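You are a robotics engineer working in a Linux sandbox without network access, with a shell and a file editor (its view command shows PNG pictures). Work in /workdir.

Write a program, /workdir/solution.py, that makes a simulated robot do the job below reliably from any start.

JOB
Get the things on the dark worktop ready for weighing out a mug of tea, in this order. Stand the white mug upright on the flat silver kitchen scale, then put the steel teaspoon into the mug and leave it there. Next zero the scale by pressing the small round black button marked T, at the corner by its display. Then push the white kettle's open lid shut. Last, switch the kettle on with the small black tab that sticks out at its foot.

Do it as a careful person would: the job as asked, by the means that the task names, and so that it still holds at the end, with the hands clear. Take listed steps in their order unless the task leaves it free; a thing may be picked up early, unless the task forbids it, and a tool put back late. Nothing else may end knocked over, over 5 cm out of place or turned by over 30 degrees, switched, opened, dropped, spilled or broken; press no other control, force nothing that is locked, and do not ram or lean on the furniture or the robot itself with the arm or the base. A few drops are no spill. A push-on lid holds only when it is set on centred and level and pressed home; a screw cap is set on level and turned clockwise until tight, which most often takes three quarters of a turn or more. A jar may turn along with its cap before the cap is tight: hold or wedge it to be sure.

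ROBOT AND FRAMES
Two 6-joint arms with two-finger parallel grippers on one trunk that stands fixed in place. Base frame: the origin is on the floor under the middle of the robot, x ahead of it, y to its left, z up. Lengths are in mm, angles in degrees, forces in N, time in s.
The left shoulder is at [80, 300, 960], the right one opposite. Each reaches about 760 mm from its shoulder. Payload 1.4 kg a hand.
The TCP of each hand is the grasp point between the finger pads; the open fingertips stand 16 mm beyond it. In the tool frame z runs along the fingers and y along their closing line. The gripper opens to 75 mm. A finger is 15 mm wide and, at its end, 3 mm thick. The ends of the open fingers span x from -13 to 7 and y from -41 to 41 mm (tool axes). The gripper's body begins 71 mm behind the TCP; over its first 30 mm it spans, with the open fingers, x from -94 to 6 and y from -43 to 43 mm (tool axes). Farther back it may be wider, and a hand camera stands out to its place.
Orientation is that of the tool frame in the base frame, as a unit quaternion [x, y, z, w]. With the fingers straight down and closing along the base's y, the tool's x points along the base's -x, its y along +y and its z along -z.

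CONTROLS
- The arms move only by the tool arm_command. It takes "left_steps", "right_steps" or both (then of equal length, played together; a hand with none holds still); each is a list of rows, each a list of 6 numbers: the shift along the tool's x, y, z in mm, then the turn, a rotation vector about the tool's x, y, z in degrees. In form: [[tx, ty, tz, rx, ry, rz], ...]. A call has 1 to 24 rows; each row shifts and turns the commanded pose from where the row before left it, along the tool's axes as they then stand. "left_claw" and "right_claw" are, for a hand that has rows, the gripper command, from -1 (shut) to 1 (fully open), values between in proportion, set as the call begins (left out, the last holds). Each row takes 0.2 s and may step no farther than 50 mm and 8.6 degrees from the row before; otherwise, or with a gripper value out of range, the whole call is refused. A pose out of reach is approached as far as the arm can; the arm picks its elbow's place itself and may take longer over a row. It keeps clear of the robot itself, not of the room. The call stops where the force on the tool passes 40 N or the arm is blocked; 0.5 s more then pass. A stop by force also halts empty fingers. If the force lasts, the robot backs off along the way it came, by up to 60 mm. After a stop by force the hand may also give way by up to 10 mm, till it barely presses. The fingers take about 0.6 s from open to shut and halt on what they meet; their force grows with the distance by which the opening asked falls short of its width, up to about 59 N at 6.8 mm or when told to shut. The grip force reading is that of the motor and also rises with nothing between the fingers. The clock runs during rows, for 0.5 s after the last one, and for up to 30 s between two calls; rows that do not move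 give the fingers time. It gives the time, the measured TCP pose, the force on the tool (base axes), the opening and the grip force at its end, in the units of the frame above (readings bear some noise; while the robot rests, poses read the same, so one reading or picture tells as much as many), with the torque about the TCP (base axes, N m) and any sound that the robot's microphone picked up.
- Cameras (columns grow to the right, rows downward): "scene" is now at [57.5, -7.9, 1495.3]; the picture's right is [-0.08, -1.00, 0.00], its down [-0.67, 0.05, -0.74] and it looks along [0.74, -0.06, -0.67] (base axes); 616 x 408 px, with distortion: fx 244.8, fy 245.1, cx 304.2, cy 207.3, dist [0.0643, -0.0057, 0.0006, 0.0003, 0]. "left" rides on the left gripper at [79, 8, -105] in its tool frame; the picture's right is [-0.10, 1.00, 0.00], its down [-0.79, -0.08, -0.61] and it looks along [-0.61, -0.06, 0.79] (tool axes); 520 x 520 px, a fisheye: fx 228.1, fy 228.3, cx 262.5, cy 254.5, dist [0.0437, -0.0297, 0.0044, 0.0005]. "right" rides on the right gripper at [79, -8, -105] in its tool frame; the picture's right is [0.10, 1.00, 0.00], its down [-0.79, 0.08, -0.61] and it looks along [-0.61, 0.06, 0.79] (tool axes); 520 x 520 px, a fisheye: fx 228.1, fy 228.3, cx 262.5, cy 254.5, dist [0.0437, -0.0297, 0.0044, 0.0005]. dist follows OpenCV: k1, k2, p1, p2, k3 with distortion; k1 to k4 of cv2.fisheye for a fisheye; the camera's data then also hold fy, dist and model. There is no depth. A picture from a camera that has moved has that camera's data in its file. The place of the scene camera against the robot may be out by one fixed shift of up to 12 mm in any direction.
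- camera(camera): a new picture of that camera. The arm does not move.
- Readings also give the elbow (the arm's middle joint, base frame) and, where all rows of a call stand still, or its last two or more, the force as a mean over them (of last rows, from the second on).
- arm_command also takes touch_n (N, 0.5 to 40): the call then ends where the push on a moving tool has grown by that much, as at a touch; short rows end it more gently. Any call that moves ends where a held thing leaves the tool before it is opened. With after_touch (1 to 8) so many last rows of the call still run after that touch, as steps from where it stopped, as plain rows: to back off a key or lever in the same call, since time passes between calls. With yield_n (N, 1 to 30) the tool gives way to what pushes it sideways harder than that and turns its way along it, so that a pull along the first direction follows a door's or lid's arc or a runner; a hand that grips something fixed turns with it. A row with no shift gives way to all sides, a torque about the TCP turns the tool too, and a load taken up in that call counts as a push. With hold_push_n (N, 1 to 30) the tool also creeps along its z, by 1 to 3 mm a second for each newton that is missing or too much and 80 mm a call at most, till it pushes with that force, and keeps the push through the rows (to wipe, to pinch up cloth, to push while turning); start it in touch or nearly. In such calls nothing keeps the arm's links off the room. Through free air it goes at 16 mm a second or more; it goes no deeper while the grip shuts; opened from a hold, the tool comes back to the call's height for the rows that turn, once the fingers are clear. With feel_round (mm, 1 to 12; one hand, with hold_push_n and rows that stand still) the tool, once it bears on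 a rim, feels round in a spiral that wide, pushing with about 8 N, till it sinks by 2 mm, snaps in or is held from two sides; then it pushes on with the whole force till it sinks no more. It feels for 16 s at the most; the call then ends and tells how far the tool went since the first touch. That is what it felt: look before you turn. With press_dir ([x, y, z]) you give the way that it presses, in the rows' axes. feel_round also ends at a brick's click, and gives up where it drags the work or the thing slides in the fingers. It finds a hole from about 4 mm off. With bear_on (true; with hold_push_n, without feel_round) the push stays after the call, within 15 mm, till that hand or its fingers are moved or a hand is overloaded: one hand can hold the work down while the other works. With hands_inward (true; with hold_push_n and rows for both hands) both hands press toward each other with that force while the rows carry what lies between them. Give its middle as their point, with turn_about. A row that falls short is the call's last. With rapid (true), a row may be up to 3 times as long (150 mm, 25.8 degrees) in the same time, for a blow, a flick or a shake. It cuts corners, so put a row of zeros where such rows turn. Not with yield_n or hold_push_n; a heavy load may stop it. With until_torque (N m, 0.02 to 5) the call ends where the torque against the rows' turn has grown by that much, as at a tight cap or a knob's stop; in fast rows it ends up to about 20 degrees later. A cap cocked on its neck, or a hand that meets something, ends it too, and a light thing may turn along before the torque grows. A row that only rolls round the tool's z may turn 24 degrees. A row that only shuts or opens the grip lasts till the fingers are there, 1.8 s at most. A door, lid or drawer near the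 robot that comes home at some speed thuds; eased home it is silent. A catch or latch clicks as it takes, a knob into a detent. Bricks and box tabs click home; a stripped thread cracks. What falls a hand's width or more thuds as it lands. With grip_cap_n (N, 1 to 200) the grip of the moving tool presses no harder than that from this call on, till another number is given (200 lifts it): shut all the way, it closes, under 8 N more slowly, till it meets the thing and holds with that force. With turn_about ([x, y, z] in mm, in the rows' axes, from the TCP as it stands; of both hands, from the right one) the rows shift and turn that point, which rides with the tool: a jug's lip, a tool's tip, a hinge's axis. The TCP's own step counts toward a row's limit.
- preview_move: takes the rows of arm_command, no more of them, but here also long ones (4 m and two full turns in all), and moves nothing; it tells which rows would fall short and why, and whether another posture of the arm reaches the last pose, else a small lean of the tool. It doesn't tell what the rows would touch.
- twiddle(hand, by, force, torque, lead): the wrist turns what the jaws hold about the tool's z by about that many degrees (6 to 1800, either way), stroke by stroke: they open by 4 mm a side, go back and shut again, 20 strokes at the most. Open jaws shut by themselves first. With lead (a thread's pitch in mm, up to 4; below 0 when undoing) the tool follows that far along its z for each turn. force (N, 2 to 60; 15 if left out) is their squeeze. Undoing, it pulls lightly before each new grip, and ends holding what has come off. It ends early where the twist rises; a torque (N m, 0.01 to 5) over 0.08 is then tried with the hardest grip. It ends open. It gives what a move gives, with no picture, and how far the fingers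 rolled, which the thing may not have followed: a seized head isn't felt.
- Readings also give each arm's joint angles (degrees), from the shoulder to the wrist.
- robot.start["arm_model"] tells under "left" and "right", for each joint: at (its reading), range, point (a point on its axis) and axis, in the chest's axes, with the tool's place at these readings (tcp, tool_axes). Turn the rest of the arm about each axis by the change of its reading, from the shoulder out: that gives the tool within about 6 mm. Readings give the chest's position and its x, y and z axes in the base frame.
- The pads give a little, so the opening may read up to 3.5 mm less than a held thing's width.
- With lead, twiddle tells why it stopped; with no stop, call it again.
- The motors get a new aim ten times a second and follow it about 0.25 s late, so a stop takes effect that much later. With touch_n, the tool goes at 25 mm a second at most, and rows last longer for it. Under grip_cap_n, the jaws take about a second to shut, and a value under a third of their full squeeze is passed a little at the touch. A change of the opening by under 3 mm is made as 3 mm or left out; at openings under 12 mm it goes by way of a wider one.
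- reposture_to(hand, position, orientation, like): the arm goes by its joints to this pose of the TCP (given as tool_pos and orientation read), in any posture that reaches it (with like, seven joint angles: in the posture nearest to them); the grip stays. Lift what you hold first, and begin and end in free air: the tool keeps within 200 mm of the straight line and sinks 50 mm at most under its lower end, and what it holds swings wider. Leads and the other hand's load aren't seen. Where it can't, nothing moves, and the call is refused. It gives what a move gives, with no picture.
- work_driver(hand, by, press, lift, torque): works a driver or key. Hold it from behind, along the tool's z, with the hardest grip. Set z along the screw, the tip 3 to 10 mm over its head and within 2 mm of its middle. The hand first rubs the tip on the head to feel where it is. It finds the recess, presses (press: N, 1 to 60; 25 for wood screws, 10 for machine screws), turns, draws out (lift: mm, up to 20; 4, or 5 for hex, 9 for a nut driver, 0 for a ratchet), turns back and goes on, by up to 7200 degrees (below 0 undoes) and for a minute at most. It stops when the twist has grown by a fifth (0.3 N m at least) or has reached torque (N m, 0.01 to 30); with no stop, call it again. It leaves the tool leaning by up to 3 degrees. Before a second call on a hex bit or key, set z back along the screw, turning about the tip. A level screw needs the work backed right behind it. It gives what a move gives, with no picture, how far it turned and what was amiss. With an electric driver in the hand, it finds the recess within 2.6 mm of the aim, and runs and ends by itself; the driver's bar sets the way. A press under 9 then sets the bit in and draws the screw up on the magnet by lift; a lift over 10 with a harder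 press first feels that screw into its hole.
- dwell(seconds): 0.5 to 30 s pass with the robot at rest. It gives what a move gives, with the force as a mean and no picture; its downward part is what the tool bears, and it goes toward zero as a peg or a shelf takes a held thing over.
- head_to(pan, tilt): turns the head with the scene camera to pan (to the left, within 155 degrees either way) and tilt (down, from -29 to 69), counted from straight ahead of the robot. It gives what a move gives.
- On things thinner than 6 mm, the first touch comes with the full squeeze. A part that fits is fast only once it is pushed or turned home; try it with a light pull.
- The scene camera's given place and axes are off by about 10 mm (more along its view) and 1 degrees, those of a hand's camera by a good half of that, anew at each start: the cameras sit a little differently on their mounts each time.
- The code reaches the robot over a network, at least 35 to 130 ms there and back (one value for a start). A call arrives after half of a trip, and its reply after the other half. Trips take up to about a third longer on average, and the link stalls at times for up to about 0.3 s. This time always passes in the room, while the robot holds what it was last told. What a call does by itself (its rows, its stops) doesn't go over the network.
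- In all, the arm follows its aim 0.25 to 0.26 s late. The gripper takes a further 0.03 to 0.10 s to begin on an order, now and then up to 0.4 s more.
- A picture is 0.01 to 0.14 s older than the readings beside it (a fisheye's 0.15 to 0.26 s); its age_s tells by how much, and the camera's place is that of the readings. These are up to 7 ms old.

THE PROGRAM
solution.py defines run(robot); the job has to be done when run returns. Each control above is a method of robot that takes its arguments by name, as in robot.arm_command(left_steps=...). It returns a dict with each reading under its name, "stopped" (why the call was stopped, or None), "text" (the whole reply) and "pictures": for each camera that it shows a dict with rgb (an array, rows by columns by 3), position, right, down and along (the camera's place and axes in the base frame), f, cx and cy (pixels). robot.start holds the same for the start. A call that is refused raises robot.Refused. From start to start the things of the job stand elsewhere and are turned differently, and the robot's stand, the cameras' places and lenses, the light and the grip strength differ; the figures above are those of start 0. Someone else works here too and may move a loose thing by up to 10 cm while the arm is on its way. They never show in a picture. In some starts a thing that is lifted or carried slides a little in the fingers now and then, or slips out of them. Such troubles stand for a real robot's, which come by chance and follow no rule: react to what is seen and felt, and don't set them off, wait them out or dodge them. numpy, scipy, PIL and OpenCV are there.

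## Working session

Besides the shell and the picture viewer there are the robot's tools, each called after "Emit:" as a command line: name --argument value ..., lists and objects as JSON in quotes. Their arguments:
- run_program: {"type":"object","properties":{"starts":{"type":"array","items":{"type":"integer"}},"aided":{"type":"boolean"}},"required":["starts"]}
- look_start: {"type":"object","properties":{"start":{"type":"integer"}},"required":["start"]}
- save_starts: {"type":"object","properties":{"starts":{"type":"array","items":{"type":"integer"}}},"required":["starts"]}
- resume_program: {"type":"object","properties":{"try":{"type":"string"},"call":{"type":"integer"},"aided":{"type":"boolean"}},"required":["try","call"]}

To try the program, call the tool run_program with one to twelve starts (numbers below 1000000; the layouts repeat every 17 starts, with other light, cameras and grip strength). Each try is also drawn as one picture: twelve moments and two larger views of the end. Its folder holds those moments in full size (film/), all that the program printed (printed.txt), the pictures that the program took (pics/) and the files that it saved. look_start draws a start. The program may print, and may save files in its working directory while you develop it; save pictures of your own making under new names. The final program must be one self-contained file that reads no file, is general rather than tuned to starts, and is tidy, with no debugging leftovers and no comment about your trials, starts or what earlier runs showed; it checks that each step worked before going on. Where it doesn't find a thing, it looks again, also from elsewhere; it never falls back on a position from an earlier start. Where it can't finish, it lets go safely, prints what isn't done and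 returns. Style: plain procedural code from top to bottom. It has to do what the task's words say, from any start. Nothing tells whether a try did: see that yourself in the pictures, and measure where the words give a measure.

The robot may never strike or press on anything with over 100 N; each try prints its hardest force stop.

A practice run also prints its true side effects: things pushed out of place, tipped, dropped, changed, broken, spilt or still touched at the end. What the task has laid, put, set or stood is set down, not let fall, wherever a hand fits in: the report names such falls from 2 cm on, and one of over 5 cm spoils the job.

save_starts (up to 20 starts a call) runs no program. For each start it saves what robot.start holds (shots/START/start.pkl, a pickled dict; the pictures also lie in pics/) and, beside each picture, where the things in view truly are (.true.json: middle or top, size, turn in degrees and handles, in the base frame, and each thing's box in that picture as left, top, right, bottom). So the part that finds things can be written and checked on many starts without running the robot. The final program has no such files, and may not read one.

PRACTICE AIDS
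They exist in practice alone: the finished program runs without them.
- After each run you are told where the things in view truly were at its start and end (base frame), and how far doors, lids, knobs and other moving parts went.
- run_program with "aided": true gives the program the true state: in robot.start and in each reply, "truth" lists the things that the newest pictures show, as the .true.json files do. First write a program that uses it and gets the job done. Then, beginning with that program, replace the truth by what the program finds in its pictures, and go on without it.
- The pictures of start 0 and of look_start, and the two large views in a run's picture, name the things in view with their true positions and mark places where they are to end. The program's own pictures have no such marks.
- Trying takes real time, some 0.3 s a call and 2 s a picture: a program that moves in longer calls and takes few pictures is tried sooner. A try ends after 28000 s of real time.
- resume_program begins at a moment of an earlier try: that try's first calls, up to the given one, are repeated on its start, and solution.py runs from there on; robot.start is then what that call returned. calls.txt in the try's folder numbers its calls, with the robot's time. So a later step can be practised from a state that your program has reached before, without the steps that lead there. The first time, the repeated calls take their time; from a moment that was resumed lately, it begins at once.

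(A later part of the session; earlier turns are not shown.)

View /tmp/m242.png

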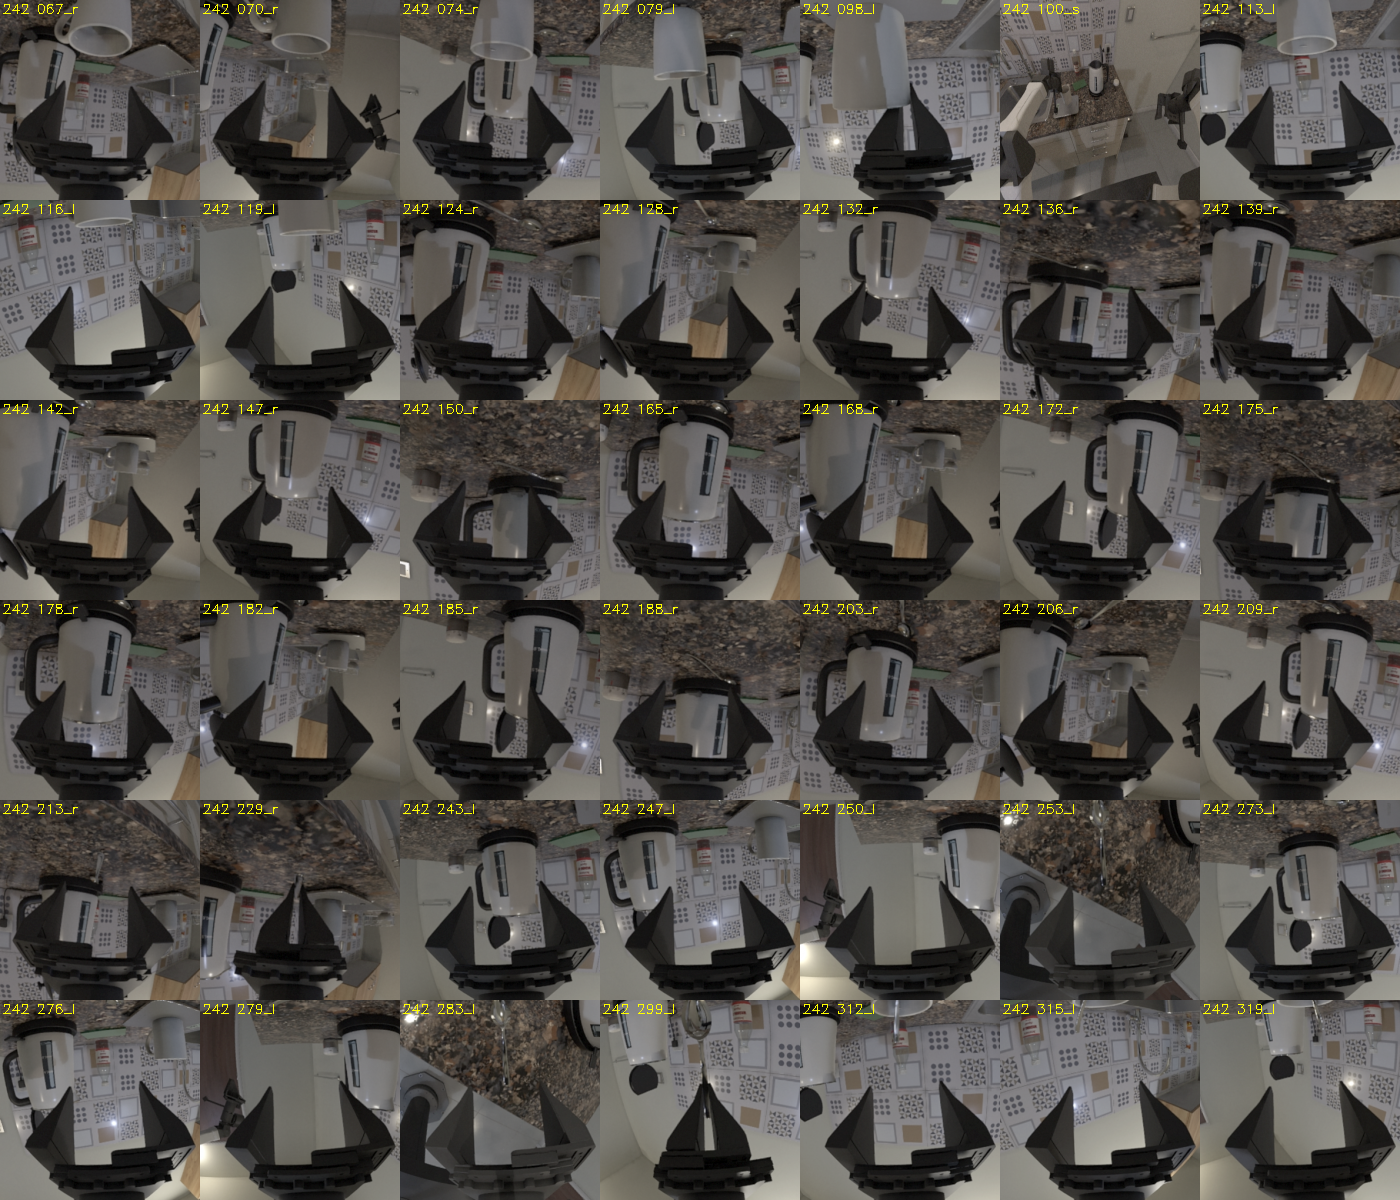

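View /tmp/ends.png

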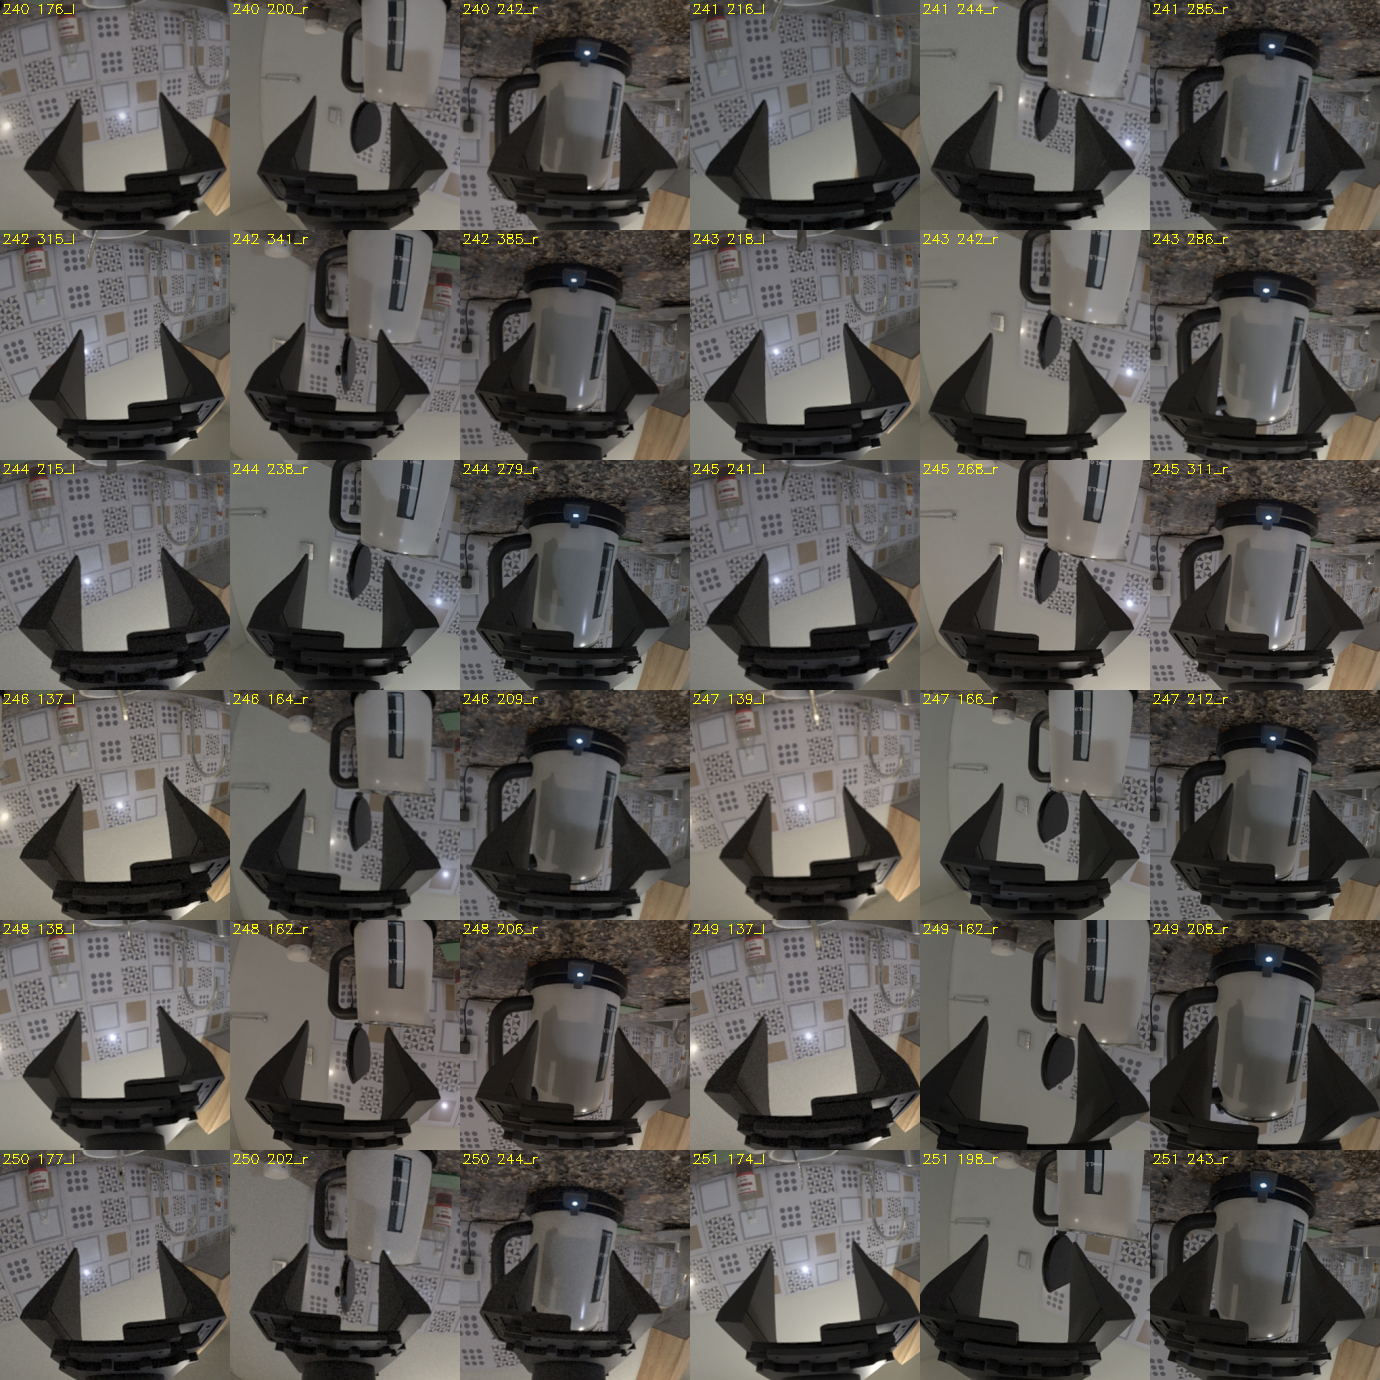

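```bash
cd /workdir && cat > /tmp/mont41.py <<'E'
import sys, glob, os, cv2, numpy as np
pics = lambda s: sorted(glob.glob('runs/040_start%d/pics/*.png' % s))
def tile(p, size, box):
    im = cv2.imread(p)[box[0]:box[1], box[2]:box[3]][::-1, ::-1]
    im = cv2.resize(im, (size, size), interpolation=cv2.INTER_CUBIC)
    im = np.clip(255 * (im / 255.) ** 0.75, 0, 255).astype(np.uint8)
    cv2.putText(im, p.split('start')[1][:3] + ' ' + os.path.basename(p)[:5], (2, 13), 0, 0.45, (0, 255, 255), 1)
    return im
def sheet(ts, cols, out):
    ts += [np.zeros_like(ts[0])] * (-len(ts) % cols)
    cv2.imwrite(out, np.vstack([np.hstack(ts[i:i + cols]) for i in range(0, len(ts), cols)]))
sheet([t for s in range(240, 252) for t in (tile(pics(s)[-13], 230, (0, 190, 165, 355)), tile(pics(s)[-9], 230, (0, 190, 165, 355)))], 6, '/tmp/ends2.png')
carry = {240: (55, 99, 156), 241: (56, 97, 152, 198), 242: (52, 98, 229, 299), 243: (55, 101, 155, 198), 244: (50, 97, 151, 195),
         245: (55, 101, 179, 223), 246: (58, 118), 247: (55, 119), 248: (56, 118), 249: (56, 117), 250: (55, 101, 160), 251: (91, 152)}
sheet([tile(glob.glob('runs/040_start%d/pics/%03d_*.png' % (s, n))[0], 170, (40, 340, 110, 410)) for s in carry for n in carry[s]], 8, '/tmp/carry.png')
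sheet([tile(glob.glob('runs/040_start%d/pics/%03d_*.png' % (s, n))[0], 230, (0, 320, 100, 420)) for s, n in
       [(251, 38), (251, 62), (251, 65), (251, 69), (251, 74), (251, 91), (245, 126), (245, 139), (245, 153), (245, 163), (242, 243), (242, 273)]], 6, '/tmp/extra.png')
E
python3 /tmp/mont41.py; sed -n '28,52p' runs/040_start251/calls.txt | tr '\n' ';'
```

```text
28 76.1 s arm_command;29 77.3 s dwell;30 77.5 s camera;31 80.0 s arm_command;32 82.3 s arm_command;33 84.3 s arm_command;34 86.0 s arm_command;35 87.6 s arm_command;36 89.2 s arm_command;37 90.9 s arm_command;38 93.1 s arm_command;39 95.0 s arm_command;40 98.3 s arm_command;41 100.1 s arm_command;42 102.3 s arm_command;43 104.6 s arm_command;44 107.2 s arm_command;45 109.5 s arm_command;46 112.5 s arm_command;47 113.7 s dwell;48 113.8 s camera;49 117.0 s arm_command;50 118.2 s dwell;51 118.4 s camera;52 122.9 s arm_command;
```

View /tmp/ends2.png

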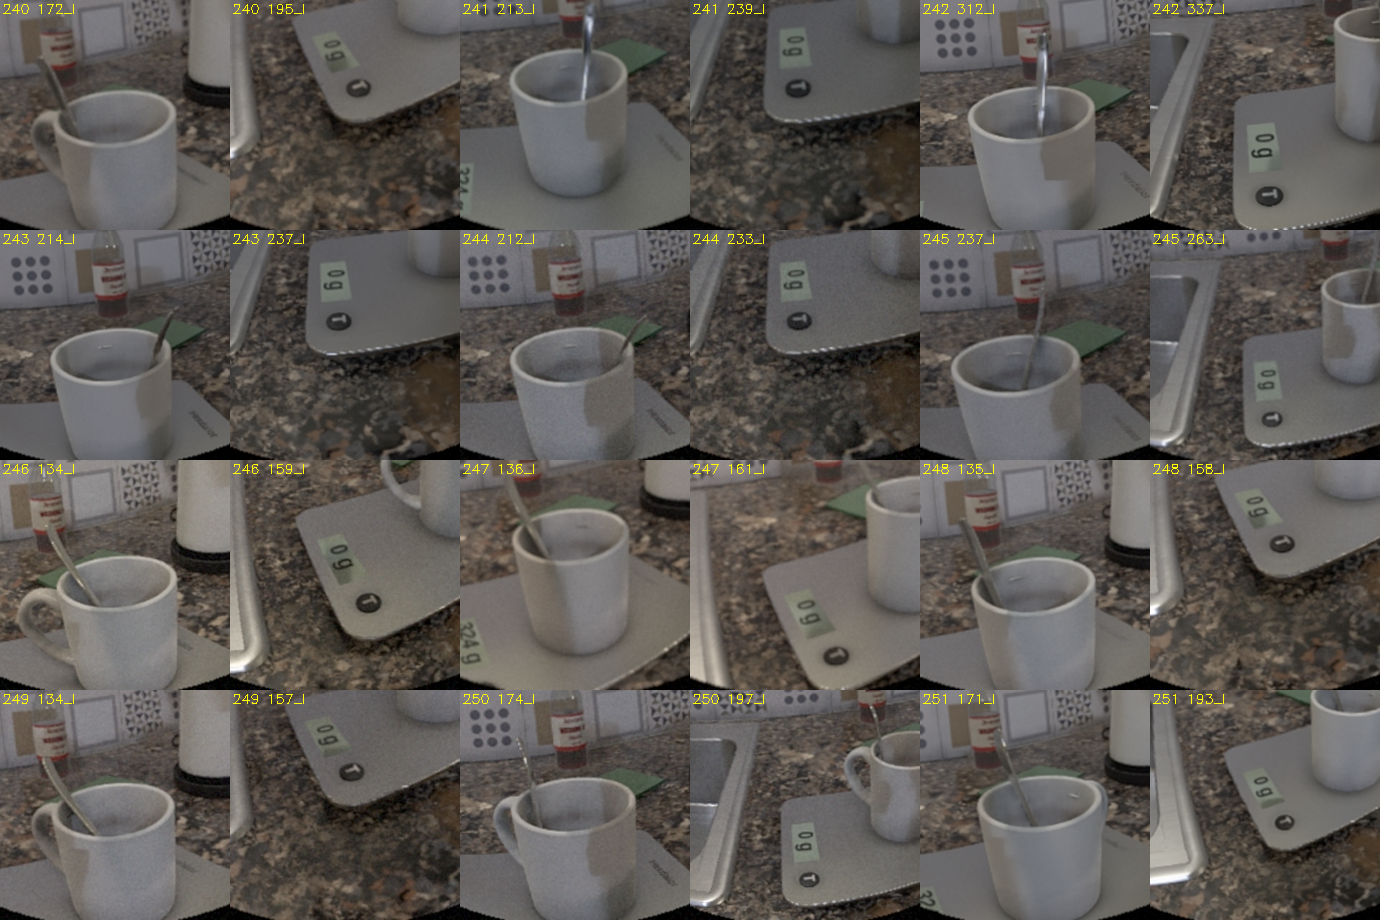

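View /tmp/carry.png

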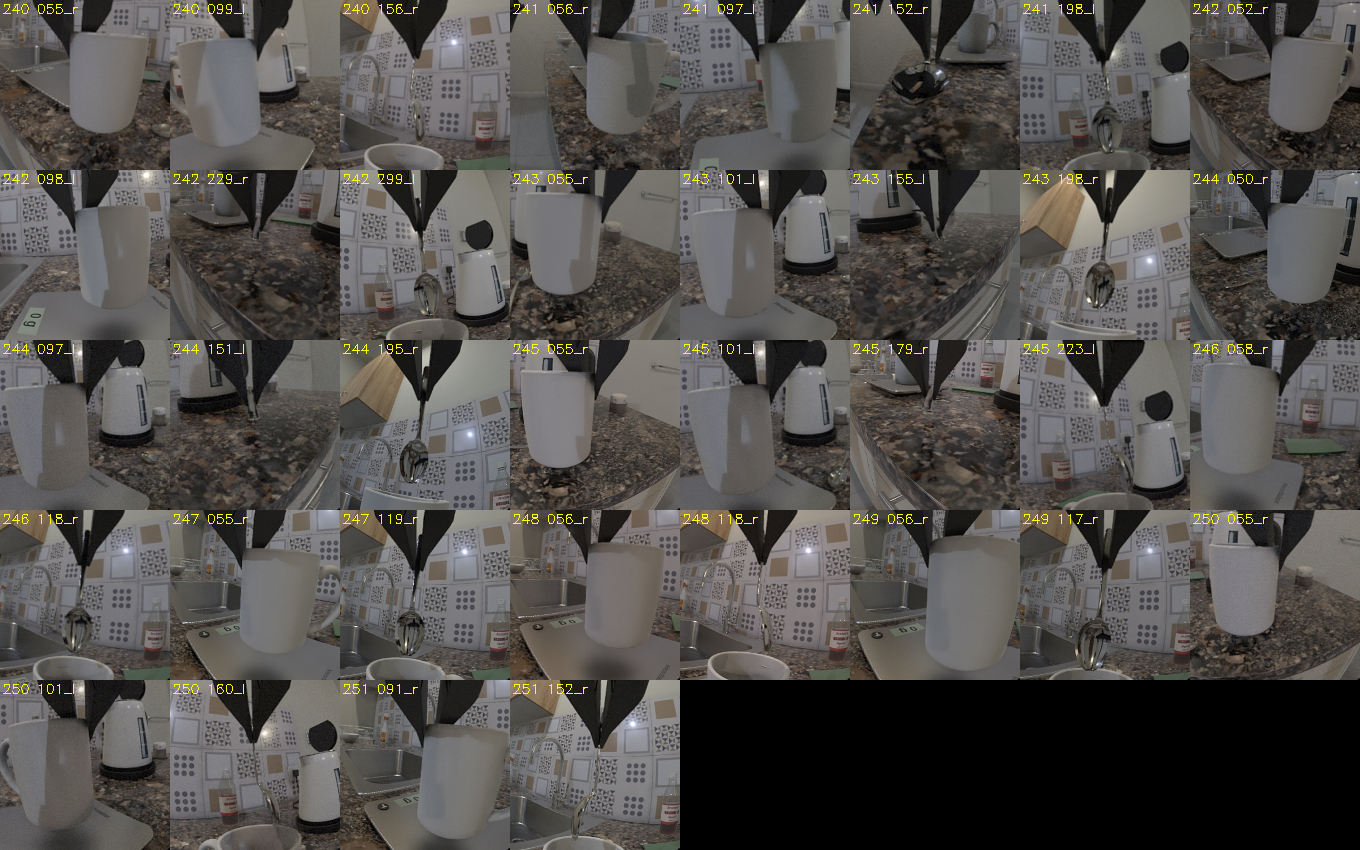

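View /tmp/extra.png

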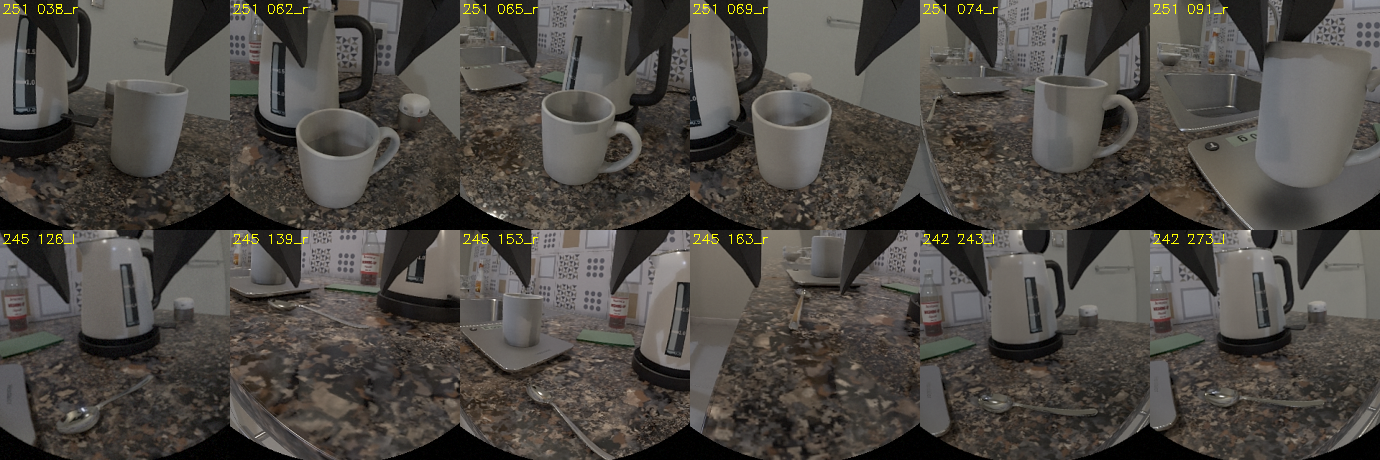

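```bash
cd /workdir && cmp solution.py runs/040_start251/solution.py && echo identical; grep -nE '\bopen\(.*["'"'"']|pickle|truth|_LOG|imwrite|np\.(load|save)' solution.py; grep -n 'print(' solution.py; awk 'length>120' solution.py | wc -l; head -8 solution.py; grep -c 'left the tool' runs/039_*/log.txt | grep -v ':0'
```

```text
identical
1513:        print("Stopped: %s. Not done: %s." % (reason, ", ".join(to_do)))
1518:            print("The %s hand is not parked: %s." % (hand, reason))
0
"""Gets a mug, a teaspoon, a kitchen scale and a kettle ready for weighing out tea.

The hand cameras survey the worktop, whose speckle ties all pictures into one map and shows
where each hand truly is. Every step looks again from close by, acts, and checks its result.
Poses are 4x4 matrices in the base frame; lengths are in mm and angles in degrees.
"""

from types import SimpleNamespace
runs/039_start228/log.txt:1
runs/039_start232/log.txt:3
```

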